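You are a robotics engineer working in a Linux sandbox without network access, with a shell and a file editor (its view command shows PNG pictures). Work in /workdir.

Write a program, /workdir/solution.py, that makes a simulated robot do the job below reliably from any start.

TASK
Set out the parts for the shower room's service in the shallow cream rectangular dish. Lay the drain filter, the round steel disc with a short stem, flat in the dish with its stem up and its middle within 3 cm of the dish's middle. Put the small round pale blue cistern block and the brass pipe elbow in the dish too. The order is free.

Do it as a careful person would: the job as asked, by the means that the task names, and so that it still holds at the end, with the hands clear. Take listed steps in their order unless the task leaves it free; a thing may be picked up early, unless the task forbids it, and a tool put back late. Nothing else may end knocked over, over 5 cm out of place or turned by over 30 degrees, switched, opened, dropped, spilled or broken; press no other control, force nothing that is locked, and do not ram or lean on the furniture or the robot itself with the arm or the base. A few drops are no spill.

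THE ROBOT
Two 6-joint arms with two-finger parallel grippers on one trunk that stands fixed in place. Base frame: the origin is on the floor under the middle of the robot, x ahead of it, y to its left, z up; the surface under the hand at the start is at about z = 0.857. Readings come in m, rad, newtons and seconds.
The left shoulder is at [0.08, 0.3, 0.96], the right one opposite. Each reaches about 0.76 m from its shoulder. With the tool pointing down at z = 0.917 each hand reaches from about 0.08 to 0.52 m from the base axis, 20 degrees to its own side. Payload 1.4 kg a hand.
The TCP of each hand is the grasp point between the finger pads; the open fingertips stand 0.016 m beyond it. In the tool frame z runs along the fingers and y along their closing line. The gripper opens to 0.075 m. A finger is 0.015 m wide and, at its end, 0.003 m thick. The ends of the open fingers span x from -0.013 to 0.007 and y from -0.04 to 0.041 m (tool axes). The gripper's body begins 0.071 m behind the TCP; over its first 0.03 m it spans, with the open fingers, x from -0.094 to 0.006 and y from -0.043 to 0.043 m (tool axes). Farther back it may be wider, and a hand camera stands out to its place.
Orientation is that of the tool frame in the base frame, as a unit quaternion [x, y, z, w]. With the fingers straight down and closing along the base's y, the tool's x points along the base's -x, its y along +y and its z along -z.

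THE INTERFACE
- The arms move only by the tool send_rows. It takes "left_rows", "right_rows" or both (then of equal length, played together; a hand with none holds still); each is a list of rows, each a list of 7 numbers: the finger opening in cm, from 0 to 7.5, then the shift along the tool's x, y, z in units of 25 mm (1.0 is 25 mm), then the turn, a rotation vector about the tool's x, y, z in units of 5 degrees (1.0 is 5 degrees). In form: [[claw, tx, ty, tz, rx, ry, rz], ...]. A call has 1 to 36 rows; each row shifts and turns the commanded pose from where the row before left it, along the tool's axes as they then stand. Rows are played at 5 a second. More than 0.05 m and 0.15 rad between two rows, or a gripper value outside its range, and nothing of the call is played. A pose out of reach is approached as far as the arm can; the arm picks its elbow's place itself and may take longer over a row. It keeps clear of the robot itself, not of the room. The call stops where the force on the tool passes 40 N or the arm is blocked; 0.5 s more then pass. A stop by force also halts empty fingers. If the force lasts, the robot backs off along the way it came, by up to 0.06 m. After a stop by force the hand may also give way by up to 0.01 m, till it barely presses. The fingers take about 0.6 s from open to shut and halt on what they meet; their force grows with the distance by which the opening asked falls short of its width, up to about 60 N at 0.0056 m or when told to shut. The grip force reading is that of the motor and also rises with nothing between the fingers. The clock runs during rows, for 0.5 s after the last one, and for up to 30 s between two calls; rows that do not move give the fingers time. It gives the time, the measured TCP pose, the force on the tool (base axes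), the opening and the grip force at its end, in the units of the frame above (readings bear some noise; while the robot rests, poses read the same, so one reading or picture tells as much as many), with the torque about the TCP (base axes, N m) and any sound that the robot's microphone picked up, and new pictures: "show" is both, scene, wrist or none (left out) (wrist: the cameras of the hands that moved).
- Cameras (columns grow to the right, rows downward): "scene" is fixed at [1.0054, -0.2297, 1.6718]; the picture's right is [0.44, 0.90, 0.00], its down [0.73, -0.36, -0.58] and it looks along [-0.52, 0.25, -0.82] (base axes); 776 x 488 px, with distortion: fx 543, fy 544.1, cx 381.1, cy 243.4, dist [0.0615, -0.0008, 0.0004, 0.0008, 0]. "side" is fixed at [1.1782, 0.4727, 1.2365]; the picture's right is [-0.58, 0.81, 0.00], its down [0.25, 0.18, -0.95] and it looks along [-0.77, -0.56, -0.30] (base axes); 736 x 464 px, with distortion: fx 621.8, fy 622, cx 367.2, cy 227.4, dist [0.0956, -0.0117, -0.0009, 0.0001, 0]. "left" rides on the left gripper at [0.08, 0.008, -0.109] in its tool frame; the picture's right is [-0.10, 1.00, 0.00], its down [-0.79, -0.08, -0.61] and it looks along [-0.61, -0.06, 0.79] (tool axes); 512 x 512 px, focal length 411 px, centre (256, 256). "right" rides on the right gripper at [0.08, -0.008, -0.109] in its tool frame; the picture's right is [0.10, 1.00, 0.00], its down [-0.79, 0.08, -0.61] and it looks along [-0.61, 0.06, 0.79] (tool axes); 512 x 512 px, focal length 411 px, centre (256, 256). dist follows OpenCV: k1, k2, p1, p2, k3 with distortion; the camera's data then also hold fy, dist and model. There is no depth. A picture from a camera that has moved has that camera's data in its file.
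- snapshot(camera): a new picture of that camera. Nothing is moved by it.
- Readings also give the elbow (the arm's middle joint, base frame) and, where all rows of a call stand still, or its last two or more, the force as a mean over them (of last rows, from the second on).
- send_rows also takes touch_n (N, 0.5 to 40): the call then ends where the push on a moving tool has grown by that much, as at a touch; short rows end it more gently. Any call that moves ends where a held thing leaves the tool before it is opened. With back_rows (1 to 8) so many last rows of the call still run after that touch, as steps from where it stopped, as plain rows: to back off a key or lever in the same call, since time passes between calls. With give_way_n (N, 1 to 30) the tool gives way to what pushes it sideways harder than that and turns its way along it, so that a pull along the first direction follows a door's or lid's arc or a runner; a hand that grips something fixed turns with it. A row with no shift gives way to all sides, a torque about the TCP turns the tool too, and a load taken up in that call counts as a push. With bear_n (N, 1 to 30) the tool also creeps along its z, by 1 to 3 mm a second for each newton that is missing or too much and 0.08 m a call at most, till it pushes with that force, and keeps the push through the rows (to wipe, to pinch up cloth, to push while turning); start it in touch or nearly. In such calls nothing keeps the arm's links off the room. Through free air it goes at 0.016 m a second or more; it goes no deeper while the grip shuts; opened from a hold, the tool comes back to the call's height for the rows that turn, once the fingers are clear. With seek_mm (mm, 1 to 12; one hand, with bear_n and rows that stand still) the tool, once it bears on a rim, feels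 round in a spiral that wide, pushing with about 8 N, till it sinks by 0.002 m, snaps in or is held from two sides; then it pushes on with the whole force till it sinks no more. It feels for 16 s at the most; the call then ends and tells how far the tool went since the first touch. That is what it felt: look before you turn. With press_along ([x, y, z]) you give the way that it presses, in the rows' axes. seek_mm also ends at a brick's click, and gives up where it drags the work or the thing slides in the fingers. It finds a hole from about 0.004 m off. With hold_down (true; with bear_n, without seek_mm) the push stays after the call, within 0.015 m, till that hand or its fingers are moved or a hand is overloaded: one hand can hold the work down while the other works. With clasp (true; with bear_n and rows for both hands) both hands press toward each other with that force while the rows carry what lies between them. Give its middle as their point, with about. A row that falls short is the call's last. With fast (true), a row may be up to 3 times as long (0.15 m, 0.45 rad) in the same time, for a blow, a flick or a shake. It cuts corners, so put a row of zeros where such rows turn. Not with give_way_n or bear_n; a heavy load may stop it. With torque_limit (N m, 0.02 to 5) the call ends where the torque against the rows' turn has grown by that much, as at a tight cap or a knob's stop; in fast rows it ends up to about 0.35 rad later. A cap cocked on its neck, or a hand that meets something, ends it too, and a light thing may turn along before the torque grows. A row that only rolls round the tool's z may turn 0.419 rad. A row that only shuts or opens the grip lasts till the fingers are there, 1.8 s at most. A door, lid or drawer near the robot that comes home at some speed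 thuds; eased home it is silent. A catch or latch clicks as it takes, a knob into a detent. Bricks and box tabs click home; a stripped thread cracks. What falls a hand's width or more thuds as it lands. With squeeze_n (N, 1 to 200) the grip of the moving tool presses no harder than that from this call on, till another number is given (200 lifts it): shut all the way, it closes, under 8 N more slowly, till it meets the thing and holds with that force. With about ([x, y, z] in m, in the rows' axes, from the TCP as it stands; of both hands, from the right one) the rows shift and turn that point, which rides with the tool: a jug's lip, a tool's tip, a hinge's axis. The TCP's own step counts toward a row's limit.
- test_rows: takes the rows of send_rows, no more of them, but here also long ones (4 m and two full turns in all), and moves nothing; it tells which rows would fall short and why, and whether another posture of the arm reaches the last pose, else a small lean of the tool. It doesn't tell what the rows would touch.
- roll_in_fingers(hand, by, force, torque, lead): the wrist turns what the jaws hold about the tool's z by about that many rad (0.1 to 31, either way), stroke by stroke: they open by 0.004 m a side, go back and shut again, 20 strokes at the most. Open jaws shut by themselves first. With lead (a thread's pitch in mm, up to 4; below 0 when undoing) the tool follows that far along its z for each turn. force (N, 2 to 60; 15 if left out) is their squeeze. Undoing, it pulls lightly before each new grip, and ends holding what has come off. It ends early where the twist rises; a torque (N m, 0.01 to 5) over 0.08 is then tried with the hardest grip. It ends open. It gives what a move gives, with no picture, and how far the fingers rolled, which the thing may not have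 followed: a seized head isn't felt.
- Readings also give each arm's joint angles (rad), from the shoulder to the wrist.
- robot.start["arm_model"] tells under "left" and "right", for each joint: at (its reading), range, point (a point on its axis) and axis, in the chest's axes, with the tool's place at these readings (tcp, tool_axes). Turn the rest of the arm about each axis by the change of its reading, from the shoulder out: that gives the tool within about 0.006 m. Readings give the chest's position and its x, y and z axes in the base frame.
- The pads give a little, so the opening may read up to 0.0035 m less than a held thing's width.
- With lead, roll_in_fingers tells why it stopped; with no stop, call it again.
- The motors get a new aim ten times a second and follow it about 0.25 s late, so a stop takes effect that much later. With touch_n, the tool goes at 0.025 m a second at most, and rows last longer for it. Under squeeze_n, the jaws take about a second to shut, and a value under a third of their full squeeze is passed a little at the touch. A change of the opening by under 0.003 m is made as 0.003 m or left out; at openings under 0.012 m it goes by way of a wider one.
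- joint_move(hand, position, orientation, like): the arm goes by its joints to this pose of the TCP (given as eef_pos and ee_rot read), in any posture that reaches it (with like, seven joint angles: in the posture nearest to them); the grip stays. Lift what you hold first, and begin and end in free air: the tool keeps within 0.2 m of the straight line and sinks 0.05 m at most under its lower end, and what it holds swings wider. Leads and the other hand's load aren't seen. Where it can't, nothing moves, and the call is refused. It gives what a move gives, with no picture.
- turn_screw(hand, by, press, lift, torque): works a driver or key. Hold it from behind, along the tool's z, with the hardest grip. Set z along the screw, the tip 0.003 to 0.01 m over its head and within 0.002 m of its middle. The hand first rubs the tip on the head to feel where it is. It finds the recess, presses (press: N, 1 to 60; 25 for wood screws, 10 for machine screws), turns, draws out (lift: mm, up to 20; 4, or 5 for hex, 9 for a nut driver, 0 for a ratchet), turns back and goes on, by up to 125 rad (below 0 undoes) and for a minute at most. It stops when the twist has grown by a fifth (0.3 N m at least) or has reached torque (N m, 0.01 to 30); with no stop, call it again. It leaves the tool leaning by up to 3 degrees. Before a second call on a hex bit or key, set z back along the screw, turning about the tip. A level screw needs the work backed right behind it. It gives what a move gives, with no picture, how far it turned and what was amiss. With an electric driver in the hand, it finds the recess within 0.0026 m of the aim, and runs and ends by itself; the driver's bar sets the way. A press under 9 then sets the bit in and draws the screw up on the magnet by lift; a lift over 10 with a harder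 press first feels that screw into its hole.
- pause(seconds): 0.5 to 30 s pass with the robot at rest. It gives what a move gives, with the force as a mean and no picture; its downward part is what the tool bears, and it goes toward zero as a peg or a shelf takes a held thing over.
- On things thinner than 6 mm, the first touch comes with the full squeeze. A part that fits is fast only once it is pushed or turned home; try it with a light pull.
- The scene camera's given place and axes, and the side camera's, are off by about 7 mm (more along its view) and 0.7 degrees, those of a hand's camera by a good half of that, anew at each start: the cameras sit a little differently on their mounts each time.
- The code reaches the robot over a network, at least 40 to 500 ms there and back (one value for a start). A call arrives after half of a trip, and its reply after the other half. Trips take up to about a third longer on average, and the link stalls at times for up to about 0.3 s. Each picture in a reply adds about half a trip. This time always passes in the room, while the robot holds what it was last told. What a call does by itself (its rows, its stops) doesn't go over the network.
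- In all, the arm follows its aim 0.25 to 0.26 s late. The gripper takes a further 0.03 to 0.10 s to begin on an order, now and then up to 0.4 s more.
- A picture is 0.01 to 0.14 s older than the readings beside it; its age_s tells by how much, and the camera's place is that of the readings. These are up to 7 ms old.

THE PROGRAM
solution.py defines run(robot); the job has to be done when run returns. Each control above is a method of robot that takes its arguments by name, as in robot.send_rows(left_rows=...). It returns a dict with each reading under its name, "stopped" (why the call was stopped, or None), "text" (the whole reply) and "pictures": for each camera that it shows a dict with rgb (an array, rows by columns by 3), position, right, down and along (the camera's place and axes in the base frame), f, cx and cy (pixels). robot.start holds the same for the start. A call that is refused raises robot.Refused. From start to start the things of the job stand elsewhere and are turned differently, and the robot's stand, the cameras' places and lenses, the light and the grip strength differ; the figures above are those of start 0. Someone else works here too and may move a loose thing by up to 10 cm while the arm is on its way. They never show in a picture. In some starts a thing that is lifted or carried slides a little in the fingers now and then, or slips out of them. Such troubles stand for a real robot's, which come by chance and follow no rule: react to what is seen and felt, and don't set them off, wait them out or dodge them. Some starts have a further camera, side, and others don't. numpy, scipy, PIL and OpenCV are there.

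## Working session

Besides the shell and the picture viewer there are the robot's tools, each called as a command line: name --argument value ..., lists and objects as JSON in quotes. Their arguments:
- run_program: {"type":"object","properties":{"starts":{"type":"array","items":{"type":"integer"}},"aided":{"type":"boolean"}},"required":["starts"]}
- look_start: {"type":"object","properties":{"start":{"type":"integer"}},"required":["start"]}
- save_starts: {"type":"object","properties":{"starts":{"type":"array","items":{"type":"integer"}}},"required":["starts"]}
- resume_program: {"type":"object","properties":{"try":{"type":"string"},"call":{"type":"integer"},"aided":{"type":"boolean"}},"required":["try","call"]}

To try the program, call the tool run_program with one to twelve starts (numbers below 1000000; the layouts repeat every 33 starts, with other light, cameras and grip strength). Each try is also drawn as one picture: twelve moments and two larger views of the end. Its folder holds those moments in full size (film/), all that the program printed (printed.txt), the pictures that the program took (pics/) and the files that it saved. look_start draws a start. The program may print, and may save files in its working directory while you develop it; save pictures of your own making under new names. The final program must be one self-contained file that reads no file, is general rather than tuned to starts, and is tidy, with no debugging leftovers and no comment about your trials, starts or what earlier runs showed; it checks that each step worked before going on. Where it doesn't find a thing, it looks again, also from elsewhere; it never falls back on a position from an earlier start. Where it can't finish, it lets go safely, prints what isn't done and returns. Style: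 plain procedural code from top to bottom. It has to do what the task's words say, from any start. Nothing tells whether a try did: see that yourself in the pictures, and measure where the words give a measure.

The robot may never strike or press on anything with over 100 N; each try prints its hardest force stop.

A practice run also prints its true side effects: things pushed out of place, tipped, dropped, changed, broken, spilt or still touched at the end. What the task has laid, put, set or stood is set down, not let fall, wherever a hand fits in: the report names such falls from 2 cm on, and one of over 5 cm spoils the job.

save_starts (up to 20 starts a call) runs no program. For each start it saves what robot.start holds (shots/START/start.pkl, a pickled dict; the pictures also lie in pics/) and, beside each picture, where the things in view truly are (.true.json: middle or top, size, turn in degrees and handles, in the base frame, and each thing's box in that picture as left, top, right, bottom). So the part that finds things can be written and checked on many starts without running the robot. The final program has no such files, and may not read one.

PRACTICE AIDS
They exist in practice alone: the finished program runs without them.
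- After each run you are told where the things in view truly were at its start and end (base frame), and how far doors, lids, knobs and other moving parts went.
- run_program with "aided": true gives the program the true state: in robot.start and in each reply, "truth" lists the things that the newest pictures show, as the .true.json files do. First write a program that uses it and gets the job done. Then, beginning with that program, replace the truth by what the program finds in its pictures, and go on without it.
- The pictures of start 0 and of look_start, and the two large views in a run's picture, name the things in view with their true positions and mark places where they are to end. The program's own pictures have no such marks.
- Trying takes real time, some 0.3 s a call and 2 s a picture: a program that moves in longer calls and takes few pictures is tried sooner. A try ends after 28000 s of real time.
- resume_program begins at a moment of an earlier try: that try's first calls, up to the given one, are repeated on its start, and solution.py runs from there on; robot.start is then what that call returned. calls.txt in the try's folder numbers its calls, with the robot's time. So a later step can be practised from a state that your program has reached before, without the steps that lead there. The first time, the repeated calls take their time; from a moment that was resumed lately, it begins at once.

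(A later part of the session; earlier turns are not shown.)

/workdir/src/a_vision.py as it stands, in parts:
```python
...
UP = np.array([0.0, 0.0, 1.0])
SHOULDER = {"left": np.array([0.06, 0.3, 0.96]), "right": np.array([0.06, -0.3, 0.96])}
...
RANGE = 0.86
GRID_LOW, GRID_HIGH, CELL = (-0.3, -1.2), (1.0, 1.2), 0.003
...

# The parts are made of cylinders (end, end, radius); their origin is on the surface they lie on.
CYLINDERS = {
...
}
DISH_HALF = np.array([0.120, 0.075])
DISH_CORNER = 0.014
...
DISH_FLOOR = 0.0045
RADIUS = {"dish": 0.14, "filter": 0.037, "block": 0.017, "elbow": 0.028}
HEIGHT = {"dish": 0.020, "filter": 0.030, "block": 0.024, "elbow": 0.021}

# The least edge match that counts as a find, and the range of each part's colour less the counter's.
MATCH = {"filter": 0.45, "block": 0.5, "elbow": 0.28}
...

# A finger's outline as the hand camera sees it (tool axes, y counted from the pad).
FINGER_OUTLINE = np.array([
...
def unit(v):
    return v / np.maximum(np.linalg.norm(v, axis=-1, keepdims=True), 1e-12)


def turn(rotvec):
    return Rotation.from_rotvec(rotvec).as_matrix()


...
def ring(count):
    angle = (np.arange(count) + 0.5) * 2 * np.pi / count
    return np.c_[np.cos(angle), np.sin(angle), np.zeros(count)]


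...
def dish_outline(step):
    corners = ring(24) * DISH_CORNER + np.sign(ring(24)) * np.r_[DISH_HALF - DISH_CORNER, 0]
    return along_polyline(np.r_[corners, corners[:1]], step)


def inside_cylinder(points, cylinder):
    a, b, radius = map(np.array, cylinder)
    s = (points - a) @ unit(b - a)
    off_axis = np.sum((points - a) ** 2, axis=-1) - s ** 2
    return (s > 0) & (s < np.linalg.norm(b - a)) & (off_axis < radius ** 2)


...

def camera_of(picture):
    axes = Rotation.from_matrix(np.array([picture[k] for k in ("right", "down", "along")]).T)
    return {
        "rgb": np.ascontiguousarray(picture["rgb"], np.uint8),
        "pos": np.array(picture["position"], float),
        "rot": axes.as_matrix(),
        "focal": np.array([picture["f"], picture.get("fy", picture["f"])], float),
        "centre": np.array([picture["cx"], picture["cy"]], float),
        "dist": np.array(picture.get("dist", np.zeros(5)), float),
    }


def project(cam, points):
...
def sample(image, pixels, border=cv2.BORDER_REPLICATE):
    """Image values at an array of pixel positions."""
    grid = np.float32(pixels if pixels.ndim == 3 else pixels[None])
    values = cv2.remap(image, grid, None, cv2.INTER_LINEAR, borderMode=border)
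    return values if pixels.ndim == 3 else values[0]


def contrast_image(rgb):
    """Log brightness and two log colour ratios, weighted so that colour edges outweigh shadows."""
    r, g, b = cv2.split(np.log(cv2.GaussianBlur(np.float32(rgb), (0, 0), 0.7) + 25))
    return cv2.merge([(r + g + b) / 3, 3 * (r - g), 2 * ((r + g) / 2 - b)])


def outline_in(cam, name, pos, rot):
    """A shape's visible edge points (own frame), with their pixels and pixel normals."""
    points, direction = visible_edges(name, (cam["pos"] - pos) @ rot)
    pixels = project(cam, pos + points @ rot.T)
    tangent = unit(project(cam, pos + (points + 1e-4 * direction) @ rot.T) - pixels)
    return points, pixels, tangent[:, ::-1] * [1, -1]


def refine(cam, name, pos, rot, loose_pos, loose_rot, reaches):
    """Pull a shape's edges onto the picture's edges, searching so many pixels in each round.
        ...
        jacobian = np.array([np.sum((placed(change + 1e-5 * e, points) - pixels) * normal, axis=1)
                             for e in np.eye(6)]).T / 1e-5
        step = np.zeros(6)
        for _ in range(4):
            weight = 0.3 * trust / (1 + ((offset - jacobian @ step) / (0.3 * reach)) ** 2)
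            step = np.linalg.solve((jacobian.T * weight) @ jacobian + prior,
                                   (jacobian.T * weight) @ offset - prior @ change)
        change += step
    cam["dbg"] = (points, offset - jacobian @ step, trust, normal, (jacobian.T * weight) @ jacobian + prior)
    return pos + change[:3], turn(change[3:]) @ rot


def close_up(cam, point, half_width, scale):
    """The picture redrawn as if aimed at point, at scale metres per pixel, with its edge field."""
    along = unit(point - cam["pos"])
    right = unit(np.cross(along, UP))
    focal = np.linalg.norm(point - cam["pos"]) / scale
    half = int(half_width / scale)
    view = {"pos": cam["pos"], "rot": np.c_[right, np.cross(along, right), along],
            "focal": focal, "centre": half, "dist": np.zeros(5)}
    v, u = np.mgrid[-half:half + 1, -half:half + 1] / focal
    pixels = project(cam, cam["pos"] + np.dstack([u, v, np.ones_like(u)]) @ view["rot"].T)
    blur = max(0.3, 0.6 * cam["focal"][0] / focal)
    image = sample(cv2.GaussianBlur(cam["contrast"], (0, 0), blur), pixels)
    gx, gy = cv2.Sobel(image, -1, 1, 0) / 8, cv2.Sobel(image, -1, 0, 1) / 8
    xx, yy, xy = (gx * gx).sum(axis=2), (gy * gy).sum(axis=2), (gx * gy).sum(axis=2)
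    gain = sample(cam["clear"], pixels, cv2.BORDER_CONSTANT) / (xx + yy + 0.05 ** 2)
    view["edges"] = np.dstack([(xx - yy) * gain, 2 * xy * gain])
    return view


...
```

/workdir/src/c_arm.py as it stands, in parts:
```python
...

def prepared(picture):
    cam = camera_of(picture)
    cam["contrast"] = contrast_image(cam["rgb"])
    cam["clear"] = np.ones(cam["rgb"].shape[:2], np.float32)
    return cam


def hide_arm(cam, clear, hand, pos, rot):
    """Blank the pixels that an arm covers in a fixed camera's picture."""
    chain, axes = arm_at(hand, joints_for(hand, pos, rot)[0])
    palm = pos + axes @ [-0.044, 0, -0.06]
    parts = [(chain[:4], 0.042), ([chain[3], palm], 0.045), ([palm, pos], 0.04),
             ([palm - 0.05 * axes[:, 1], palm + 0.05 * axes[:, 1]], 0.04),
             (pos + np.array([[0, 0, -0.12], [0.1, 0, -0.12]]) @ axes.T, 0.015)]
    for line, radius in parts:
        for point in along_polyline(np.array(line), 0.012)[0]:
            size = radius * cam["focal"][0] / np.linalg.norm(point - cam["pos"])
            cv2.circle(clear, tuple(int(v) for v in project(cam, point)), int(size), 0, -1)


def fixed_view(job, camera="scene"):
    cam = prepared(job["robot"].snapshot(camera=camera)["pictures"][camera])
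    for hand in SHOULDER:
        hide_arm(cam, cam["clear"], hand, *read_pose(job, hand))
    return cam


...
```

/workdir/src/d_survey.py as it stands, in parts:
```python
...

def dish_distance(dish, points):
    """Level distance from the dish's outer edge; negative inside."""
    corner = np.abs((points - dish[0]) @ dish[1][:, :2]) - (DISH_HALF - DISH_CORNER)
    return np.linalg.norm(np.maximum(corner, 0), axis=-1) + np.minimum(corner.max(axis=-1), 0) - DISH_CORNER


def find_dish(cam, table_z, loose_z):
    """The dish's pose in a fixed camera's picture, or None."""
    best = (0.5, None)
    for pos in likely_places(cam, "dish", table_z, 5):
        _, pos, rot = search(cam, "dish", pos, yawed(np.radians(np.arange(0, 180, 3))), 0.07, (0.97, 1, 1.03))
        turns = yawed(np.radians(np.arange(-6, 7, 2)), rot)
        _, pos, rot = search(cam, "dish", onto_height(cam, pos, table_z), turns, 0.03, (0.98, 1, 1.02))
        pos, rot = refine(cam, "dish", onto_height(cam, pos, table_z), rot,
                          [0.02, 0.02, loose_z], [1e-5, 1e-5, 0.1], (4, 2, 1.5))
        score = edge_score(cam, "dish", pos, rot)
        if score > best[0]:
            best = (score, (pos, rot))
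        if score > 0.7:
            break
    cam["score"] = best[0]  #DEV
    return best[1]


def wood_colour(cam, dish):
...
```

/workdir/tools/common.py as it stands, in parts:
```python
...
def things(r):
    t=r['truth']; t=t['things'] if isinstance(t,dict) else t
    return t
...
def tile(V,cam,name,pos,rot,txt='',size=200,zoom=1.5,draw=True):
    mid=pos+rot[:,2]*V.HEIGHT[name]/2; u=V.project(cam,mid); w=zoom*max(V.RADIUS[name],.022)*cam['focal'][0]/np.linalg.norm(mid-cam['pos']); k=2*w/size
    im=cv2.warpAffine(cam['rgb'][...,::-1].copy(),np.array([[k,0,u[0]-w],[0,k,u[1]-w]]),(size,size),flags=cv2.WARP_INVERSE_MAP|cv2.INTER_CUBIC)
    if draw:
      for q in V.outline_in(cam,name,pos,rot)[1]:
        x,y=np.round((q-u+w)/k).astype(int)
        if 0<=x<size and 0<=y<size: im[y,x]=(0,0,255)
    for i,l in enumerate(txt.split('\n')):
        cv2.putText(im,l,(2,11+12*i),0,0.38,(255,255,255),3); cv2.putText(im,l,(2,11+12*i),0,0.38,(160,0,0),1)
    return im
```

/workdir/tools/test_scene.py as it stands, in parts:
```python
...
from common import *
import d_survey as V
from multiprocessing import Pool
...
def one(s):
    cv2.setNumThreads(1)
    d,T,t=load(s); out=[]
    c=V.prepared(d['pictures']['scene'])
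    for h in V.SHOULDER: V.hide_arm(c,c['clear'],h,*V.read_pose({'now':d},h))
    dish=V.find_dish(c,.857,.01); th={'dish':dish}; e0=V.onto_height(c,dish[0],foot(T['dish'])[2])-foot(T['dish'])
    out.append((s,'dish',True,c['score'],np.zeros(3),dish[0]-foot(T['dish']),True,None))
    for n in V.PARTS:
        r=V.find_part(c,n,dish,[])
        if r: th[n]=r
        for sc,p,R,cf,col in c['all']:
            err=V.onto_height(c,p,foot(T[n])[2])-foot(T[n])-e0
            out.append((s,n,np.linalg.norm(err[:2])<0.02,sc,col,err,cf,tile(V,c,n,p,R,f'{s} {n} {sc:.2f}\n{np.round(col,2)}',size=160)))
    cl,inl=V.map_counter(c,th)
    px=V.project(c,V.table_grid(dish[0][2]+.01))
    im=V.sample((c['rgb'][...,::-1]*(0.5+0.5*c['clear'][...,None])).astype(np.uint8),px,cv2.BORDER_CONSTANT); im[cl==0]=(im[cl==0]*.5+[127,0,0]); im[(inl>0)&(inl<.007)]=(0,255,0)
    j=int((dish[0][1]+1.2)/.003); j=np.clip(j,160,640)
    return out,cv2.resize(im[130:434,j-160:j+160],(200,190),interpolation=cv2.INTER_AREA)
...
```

View /workdir/view/a.png

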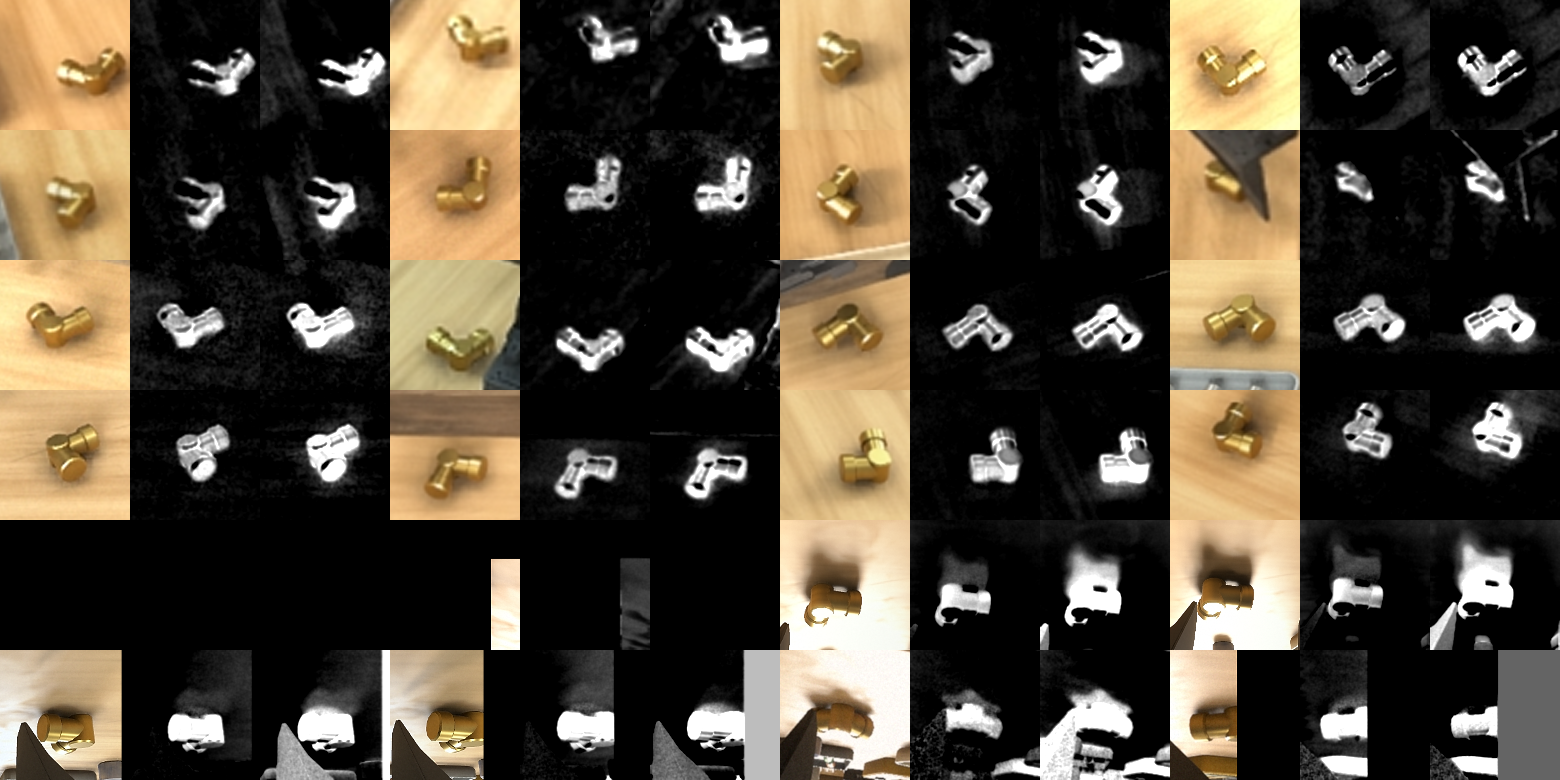

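```bash
cd /workdir; cp -r src /tmp/src_old; python3 - <<'E'
import re
s=open('src/a_vision.py').read()
a=s.index('# The parts are made of cylinders'); b=s.index('DISH_HALF =')
s=s[:a]+'''# The parts are made of cylinders (end, end, radius).
CYLINDERS = {
    "filter": [((0, 0, 0), (0, 0, 0.0015), 0.036), ((0, 0, 0.0095), (0, 0, 0.029), 0.006)],
    "block": [((0, 0, -0.0114), (0, 0, 0.0114), 0.0166)],
    "elbow": [
        ((-0.009, -0.009, -0.0103), (-0.009, -0.009, 0.0103), 0.0088),
        ((-0.009, -0.009, 0), (0.011, -0.009, 0), 0.0087),
        ((-0.009, -0.009, 0), (-0.009, 0.011, 0), 0.0087),
        ((0.011, -0.009, 0), (0.021, -0.009, 0), 0.0098),
        ((-0.009, 0.011, 0), (-0.009, 0.021, 0), 0.0098),
    ],
}
'''+s[b:]
a=s.index('# The least edge match'); b=s.index("# A finger's outline")
s=s[:a]+'''# The least match that counts as a find, and the range of each part's colour less the counter's.
MATCH = {"dish": 0.45, "filter": 0.5, "block": 0.55, "elbow": 0.35}
COLOUR = {
    "filter": ((-0.7, -0.6, -0.75), (0.4, 0.3, -0.1)),
    "block": ((-0.2, -0.9, -1.3), (0.7, 0.1, -0.35)),
    "elbow": ((-0.9, -0.3, 0.1), (-0.1, 0.9, 1.1)),
}

'''+s[b:]
s=s.replace('''    cam["dbg"] = (points, offset - jacobian @ step, trust, normal, (jacobian.T * weight) @ jacobian + prior)\n''','')
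s=s.replace('''def inside_cylinder(''','''def dish_distance(dish, points):
    """Level distance from the dish's outer edge; negative inside."""
    corner = np.abs((points - dish[0]) @ dish[1][:, :2]) - (DISH_HALF - DISH_CORNER)
    return np.linalg.norm(np.maximum(corner, 0), axis=-1) + np.minimum(corner.max(axis=-1), 0) - DISH_CORNER


def hulls(name):
    """Point sets whose convex hulls make up a shape (own frame)."""
    if name == "dish":
        outline = dish_outline(0.01)[0]
        return [np.r_[outline, outline + UP * HEIGHT["dish"]]]
    pieces = []
    for a, b, radius in CYLINDERS[name]:
        spokes = radius * np.roll(ring(20), np.argmax(np.subtract(b, a)) + 1, axis=1)
        pieces.append(np.r_[a + spokes, b + spokes])
    return pieces


def underside(name, rot):
    """How far a shape, so turned, reaches below its origin."""
    return -np.min(rot[..., 2, :] @ np.vstack(hulls(name)).T, axis=-1)


def inside_cylinder(''')
s=s[:s.index('def close_up(')]+'''def silhouette(cam, name, pos, rot):
    mask = np.zeros(cam["size"], np.uint8)
    for points in hulls(name):
        pixels = np.round(project(cam, pos + points @ rot.T)).astype(np.int32)
        cv2.fillConvexPoly(mask, cv2.convexHull(pixels), 1)
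    return mask


def disc(radius):
    return cv2.getStructuringElement(cv2.MORPH_ELLIPSE, (2 * radius + 1, 2 * radius + 1))


def aimed_camera(eye, point, half, scale):
    """An ideal camera aimed at point, where a pixel measures scale; its picture is 2 half + 1 pixels wide."""
    along = unit(point - eye)
    right = unit(np.cross(along, UP))
    return {"pos": eye, "rot": np.c_[right, np.cross(along, right), along], "dist": np.zeros(5),
            "focal": np.linalg.norm(point - eye) / scale, "centre": half, "size": (2 * half + 1, 2 * half + 1)}


def seen_features(cam, view):
    """The picture redrawn for an aimed camera: two layers of edge direction and one of brass colour."""
    v, u = (np.indices(view["size"]) - view["centre"]) / view["focal"]
    pixels = project(cam, cam["pos"] + np.dstack([u, v, np.ones_like(u)]) @ view["rot"].T)
    blur = max(0.3, 0.6 * cam["focal"][0] / view["focal"])
    image = sample(cv2.GaussianBlur(cam["contrast"], (0, 0), blur), pixels)
    shown = sample(cam["clear"], pixels, cv2.BORDER_CONSTANT)
    gx, gy = cv2.Sobel(image, -1, 1, 0) / 8, cv2.Sobel(image, -1, 0, 1) / 8
    xx, yy, xy = (gx * gx).sum(axis=2), (gy * gy).sum(axis=2), (gx * gy).sum(axis=2)
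    gain = shown / (xx + yy + 0.05 ** 2)
    hue = image[..., 2] - 0.8 * image[..., 1]
    brass = shown * np.clip((hue - np.median(hue) - 0.1) / 0.2, 0, 1)
    return np.dstack([(xx - yy) * gain, 2 * xy * gain, cv2.morphologyEx(brass, cv2.MORPH_CLOSE, disc(4))])


def expected_features(view, name, pos, rot):
    """Weights on the layers of seen_features that sum to 1 for a perfect picture of the shape."""
    _, pixels, normal = outline_in(view, name, pos, rot)
    column, row = np.clip(np.round(pixels).astype(int), 0, 2 * view["centre"]).T
    x, y = normal.T
    weights = np.zeros((*view["size"], 3), np.float32)
    np.add.at(weights, (row, column), np.c_[x * x - y * y, 2 * x * y, 0 * x] / len(x))
    if name != "elbow":
        return weights
    inside = silhouette(view, name, pos, rot)
    around = cv2.dilate(inside, disc(6)) - inside
    weights[..., 2] = inside / inside.sum() - around / around.sum()
    return weights / 2


def search(cam, name, pos, rots, radius, depths=(1.0,)):
    """The best match within radius of pos, among the given turns and depth ratios: score and pose."""
    scale = 0.002 if name == "dish" else 0.0011
    half = int((RADIUS[name] + 0.012) / min(depths) / scale * (1.15 if name == "dish" else 1))
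    slack = int(radius / scale)
    view = aimed_camera(cam["pos"], pos, half + slack, scale)
    seen = seen_features(cam, view)
    best = (-np.inf, pos, rots[0])
    for rot in rots:
        for depth in depths:
            expected = expected_features(aimed_camera(cam["pos"], pos, half, scale * depth), name, pos, rot)
            _, score, _, corner = cv2.minMaxLoc(cv2.matchTemplate(seen, expected, cv2.TM_CCORR))
            if score > best[0]:
                local = np.r_[np.subtract(corner, slack), view["focal"]] * scale * depth
                best = (score, cam["pos"] + view["rot"] @ local, rot)
    return best


def match(cam, name, pos, rot):
    """How well the unhidden part of a placed shape fits the picture: 0 by chance, 1 at best."""
    pixels = outline_in(cam, name, pos, rot)[1]
    hidden = sample(1 - cam["clear"], pixels, cv2.BORDER_CONSTANT).mean()
    return search(cam, name, pos, [rot], 0.0)[0] / max(1 - hidden, 0.7)
'''
s=s.replace('''    return {
        "rgb": np.ascontiguousarray(picture["rgb"], np.uint8),
''','''    contrast = contrast_image(picture["rgb"])
    return {
        "rgb": np.ascontiguousarray(picture["rgb"], np.uint8),  #DEV
        "contrast": contrast,
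        "size": contrast.shape[:2],
        "clear": np.ones(contrast.shape[:2], np.float32),
''')
a=s.index('def contrast_image'); b=s.index('def outline_in'); ci=s[a:b]; s=s[:a]+s[b:]
s=s.replace('def camera_of(',ci+'def camera_of(')
open('src/a_vision.py','w').write(s)

c=open('src/c_arm.py').read()
a=c.index('def prepared'); b=c.index('def hide_arm'); c=c[:a]+c[b:]
c=c.replace('prepared(','camera_of(').replace('def hide_arm(cam, clear, hand','def hide_arm(cam, hand').replace('cv2.circle(clear,','cv2.circle(cam["clear"],').replace('hide_arm(cam, cam["clear"], hand','hide_arm(cam, hand')
open('src/c_arm.py','w').write(c)
E
cat > src/b_find.py <<'E'
from a_vision import *  #DEV


# ---------------------------------------------------------------- finding things in a picture

def yawed(degrees, rot=np.eye(3)):
    return turn(np.outer(np.radians(degrees), UP)) @ rot


def resting_turns(name):
    """The ways a part can lie on a level surface."""
    if name == "block":
        return [np.eye(3), *yawed(np.arange(0, 180, 15), turn([0, np.pi / 2, 0]))]
    return yawed(np.arange(0, 360, 12 if name == "elbow" else 360))


def onto_height(cam, pos, z):
    """The point at height z on the camera's ray through pos."""
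    return cam["pos"] + (pos - cam["pos"]) * (z - cam["pos"][2]) / (pos[2] - cam["pos"][2])


def floor_at(dish, pos):
    return dish[0][2] + DISH_FLOOR * (dish_distance(dish, pos) < 0)


def table_grid(height):
    x, y = np.mgrid[GRID_LOW[0]:GRID_HIGH[0]:CELL, GRID_LOW[1]:GRID_HIGH[1]:CELL]
    return np.dstack([x, y, np.full(x.shape, height)])


def ring_mean(image, inner, outer):
    count = int(outer / CELL) + 1
    distance = np.hypot(*np.mgrid[-count:count + 1, -count:count + 1]) * CELL
    kernel = np.float32((distance >= inner) & (distance <= outer))
    return cv2.filter2D(image, -1, kernel / kernel.sum())


def likely_places(cam, name, table_z, count):
    """Places within the arms' range whose colours stand out the way the thing's do."""
    grid = table_grid(table_z + HEIGHT[name] / 3)
    pixels = project(cam, grid)
    bright, red, yellow = cv2.split(sample(cam["contrast"], pixels))
    if name == "dish":
        response = ring_mean(2 * bright - yellow, 0, 0.065)
    else:
        tone = yellow - 0.8 * red - 0.3 * bright if name == "elbow" else -yellow
        size = RADIUS[name]
        response = ring_mean(tone, 0, 0.7 * size) - ring_mean(tone, size + 0.008, size + 0.018)
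    distance = np.min([np.linalg.norm(grid[..., :2] - base[:2], axis=2) for base in SHOULDER.values()], axis=0)
    response[(distance > RANGE) | (sample(cam["clear"], pixels, cv2.BORDER_CONSTANT) < 0.5)] = -np.inf
    places = []
    while len(places) < count and np.isfinite(response.max()):
        row, column = np.unravel_index(np.argmax(response), response.shape)
        places.append(np.r_[grid[row, column, :2], table_z + underside(name, np.eye(3))])
        cv2.circle(response, (int(column), int(row)), int(np.clip(RADIUS[name], 0.03, 0.08) / CELL), -np.inf, -1)
    return places


def find_dish(cam, table_z, loose_z):
    """The dish's pose anywhere in a picture, or None."""
    best = (0.5, None)
    for pos in likely_places(cam, "dish", table_z, 5):
        _, pos, rot = search(cam, "dish", pos, yawed(np.arange(0, 180, 3)), 0.07, (0.97, 1, 1.03))
        turns = yawed(np.arange(-6, 7, 2), rot)
        _, pos, rot = search(cam, "dish", onto_height(cam, pos, table_z), turns, 0.03, (0.98, 1, 1.02))
        pos, rot = refine(cam, "dish", onto_height(cam, pos, table_z), rot,
                          [0.02, 0.02, loose_z], [1e-5, 1e-5, 0.1], (4, 2, 1.5))
        score = match(cam, "dish", pos, rot)
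        if score > best[0]:
            best = (score, (pos, rot))
        if score > 0.65:
            break
    cam["score"] = best[0]  #DEV
    return best[1]


def wood_colour(cam, dish):
    """The counter's colour: the commonest round the dish, on the side away from the robot."""
    offsets = np.vstack([ring(90) * radius for radius in np.arange(0.15, 0.3, 0.01)])
    pixels = project(cam, dish[0] + offsets[offsets @ unit(dish[0] * [1, 1, 0]) > -0.05])
    colours = sample(cam["contrast"], pixels)[sample(cam["clear"], pixels, cv2.BORDER_CONSTANT) > 0.5]
    return np.median(colours if len(colours) > 50 else cam["contrast"][cam["clear"] > 0], axis=0)


def colour_fits(cam, name, pos, rot, wood):
    inside = (silhouette(cam, name, pos, rot) > 0) & (cam["clear"] > 0)
    if inside.sum() < 20:
        return False
    colour = np.median(cam["contrast"][inside], axis=0) - wood
    cam["colour"] = colour  #DEV
    return np.all((colour > COLOUR[name][0]) & (colour < COLOUR[name][1]))


def find_part(cam, name, dish):
    """A part's pose anywhere in a picture, or None."""
    wood = wood_colour(cam, dish)
    places = [(pos, 0.02) for pos in likely_places(cam, name, dish[0][2], 14)]
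    places += [(dish[0] + along * dish[1][:, 0] + 0.01 * UP, 0.05) for along in (-0.075, 0, 0.075)]
    best = (MATCH[name], None)
    cam["all"] = []  #DEV
    for place, radius in places:
        score, pos, rot = search(cam, name, place, resting_turns(name), radius)
        if score < 0.6 * MATCH[name]:
            continue
        height = floor_at(dish, onto_height(cam, pos, place[2])) + underside(name, rot)
        pos, rot = refine(cam, name, onto_height(cam, pos, height), rot,
                          [0.01, 0.01, 0.001], [1e-5, 1e-5, 0.2], (2, 1.5))
        score = match(cam, name, pos, rot)
        cam["all"].append((score, pos, rot, colour_fits(cam, name, pos, rot, wood), cam.get("colour")))  #DEV
        if score > best[0] and colour_fits(cam, name, pos, rot, wood):
            best = (score, (pos, rot))
    cam["score"] = best[0]  #DEV
    return best[1]


def map_counter(cam, things):
    """Two maps over the grid: the distance to other things, and to the end of the visible counter."""
    dish = things["dish"]
    grid = table_grid(dish[0][2] + 0.01)
    pixels = project(cam, grid)
    image = sample(cv2.GaussianBlur(cam["contrast"], (0, 0), 1.2), pixels)
    shown = sample(cv2.erode(cam["clear"], disc(18)), pixels, cv2.BORDER_CONSTANT) > 0.99
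    known = sample(cv2.dilate(sum(silhouette(cam, name, *pose) for name, pose in things.items()), disc(5)), pixels) > 0
    off = image - wood_colour(cam, dish)
    wood = np.uint8(shown & (known | (off[..., 0] > -0.3) & (np.abs(off[..., 1:]) < 0.3).all(axis=2)))
    wood = cv2.morphologyEx(cv2.medianBlur(wood, 5), cv2.MORPH_OPEN, disc(6))
    labels = cv2.connectedComponents(wood)[1]
    bare = np.uint8(labels == labels.flat[np.argmin(dish_distance(dish, grid) + (wood == 0))]) & wood
    top = cv2.morphologyEx(bare | ~shown, cv2.MORPH_CLOSE, disc(50))
    slope = np.sqrt((cv2.Sobel(image, -1, 1, 0) ** 2 + cv2.Sobel(image, -1, 0, 1) ** 2).sum(axis=2)) / 8
    edges = np.uint8((slope > 0.09) & shown & ~known) & cv2.erode(top, disc(6))
    clutter = np.zeros_like(wood)
    outlines = cv2.findContours(cv2.morphologyEx(edges, cv2.MORPH_CLOSE, disc(2)),
                                cv2.RETR_EXTERNAL, cv2.CHAIN_APPROX_SIMPLE)[0]
    cv2.drawContours(clutter, outlines, -1, 1, -1)
    clutter = cv2.morphologyEx(clutter, cv2.MORPH_OPEN, disc(2))
    return [cv2.distanceTransform(free, cv2.DIST_L2, 5) * CELL for free in (1 - clutter, bare & (1 - clutter))]
E
rm src/d_survey.py
python3 - <<'E'
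s=open('/workdir/tools/test_scene.py').read()
s=s.replace('d_survey','c_arm').replace('V.prepared','V.camera_of').replace("V.hide_arm(c,c['clear'],h","V.hide_arm(c,h").replace("V.find_part(c,n,dish,[])","V.find_part(c,n,dish)")
s=s.replace("err=V.onto_height(c,p,foot","err=V.onto_height(c,p-V.UP*V.underside(n,R),foot")
open('/workdir/tools/test_scene.py','w').write(s)
s=open('/workdir/tools/common.py').read()
s=s.replace("mid=pos+rot[:,2]*V.HEIGHT[name]/2;","mid=pos+rot[:,2]*0.01*(name in('dish','filter'));")
open('/workdir/tools/common.py','w').write(s)
E
export OMP_NUM_THREADS=1 OPENBLAS_NUM_THREADS=1; python3 tools/test_scene.py
```

```text
119.81635451316833
filter missing [] colour rejected []
  true [(5, 0.6), (44, 0.61), (14, 0.63), (13, 0.64), (4, 0.64), (39, 0.65)] 0.74 false [(16, 0.45), (48, 0.42), (44, 0.41), (9, 0.4), (37, 0.39), (33, 0.39)]
  col [[-0.4, -0.11, 0.15], [-0.41, -0.31, 0.12], [-0.58, -0.49, -0.26]] err [2.8 3.5 0. ] [8.8 9.8 0. ]
dish missing [] colour rejected []
  true [(14, 0.69), (9, 0.69), (7, 0.7), (4, 0.7), (44, 0.72), (47, 0.73)] 0.83 false []
  col [[0.0, 0.0, 0.0], [0.0, 0.0, 0.0], [0.0, 0.0, 0.0]] err [ 8.4 10.2  8.6] [23.4 34.9 24.9]
block missing [44] colour rejected []
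  true [(5, 0.73), (38, 0.73), (42, 0.74), (39, 0.75), (16, 0.75), (19, 0.75)] 0.81 false [(4, 0.7), (49, 0.69), (49, 0.69), (17, 0.68), (17, 0.68), (4, 0.65)]
  col [[-0.08, 0.15, 0.33], [-0.6, -0.43, 0.0], [-0.9, -0.76, -0.52]] err [3.4 3.3 0. ] [9.5 7.  0. ]
elbow missing [19, 44] colour rejected []
  true [(11, 0.41), (34, 0.42), (7, 0.43), (45, 0.45), (15, 0.48), (33, 0.55)] 0.63 false [(44, 0.39), (9, 0.35), (40, 0.35), (15, 0.35), (9, 0.34), (19, 0.34)]
  col [[-0.65, -0.42, -0.3], [0.01, 0.1, 0.58], [0.3, 0.43, 0.69]] err [3.4 4.1 0. ] [ 8.4 10.2  0. ]
```

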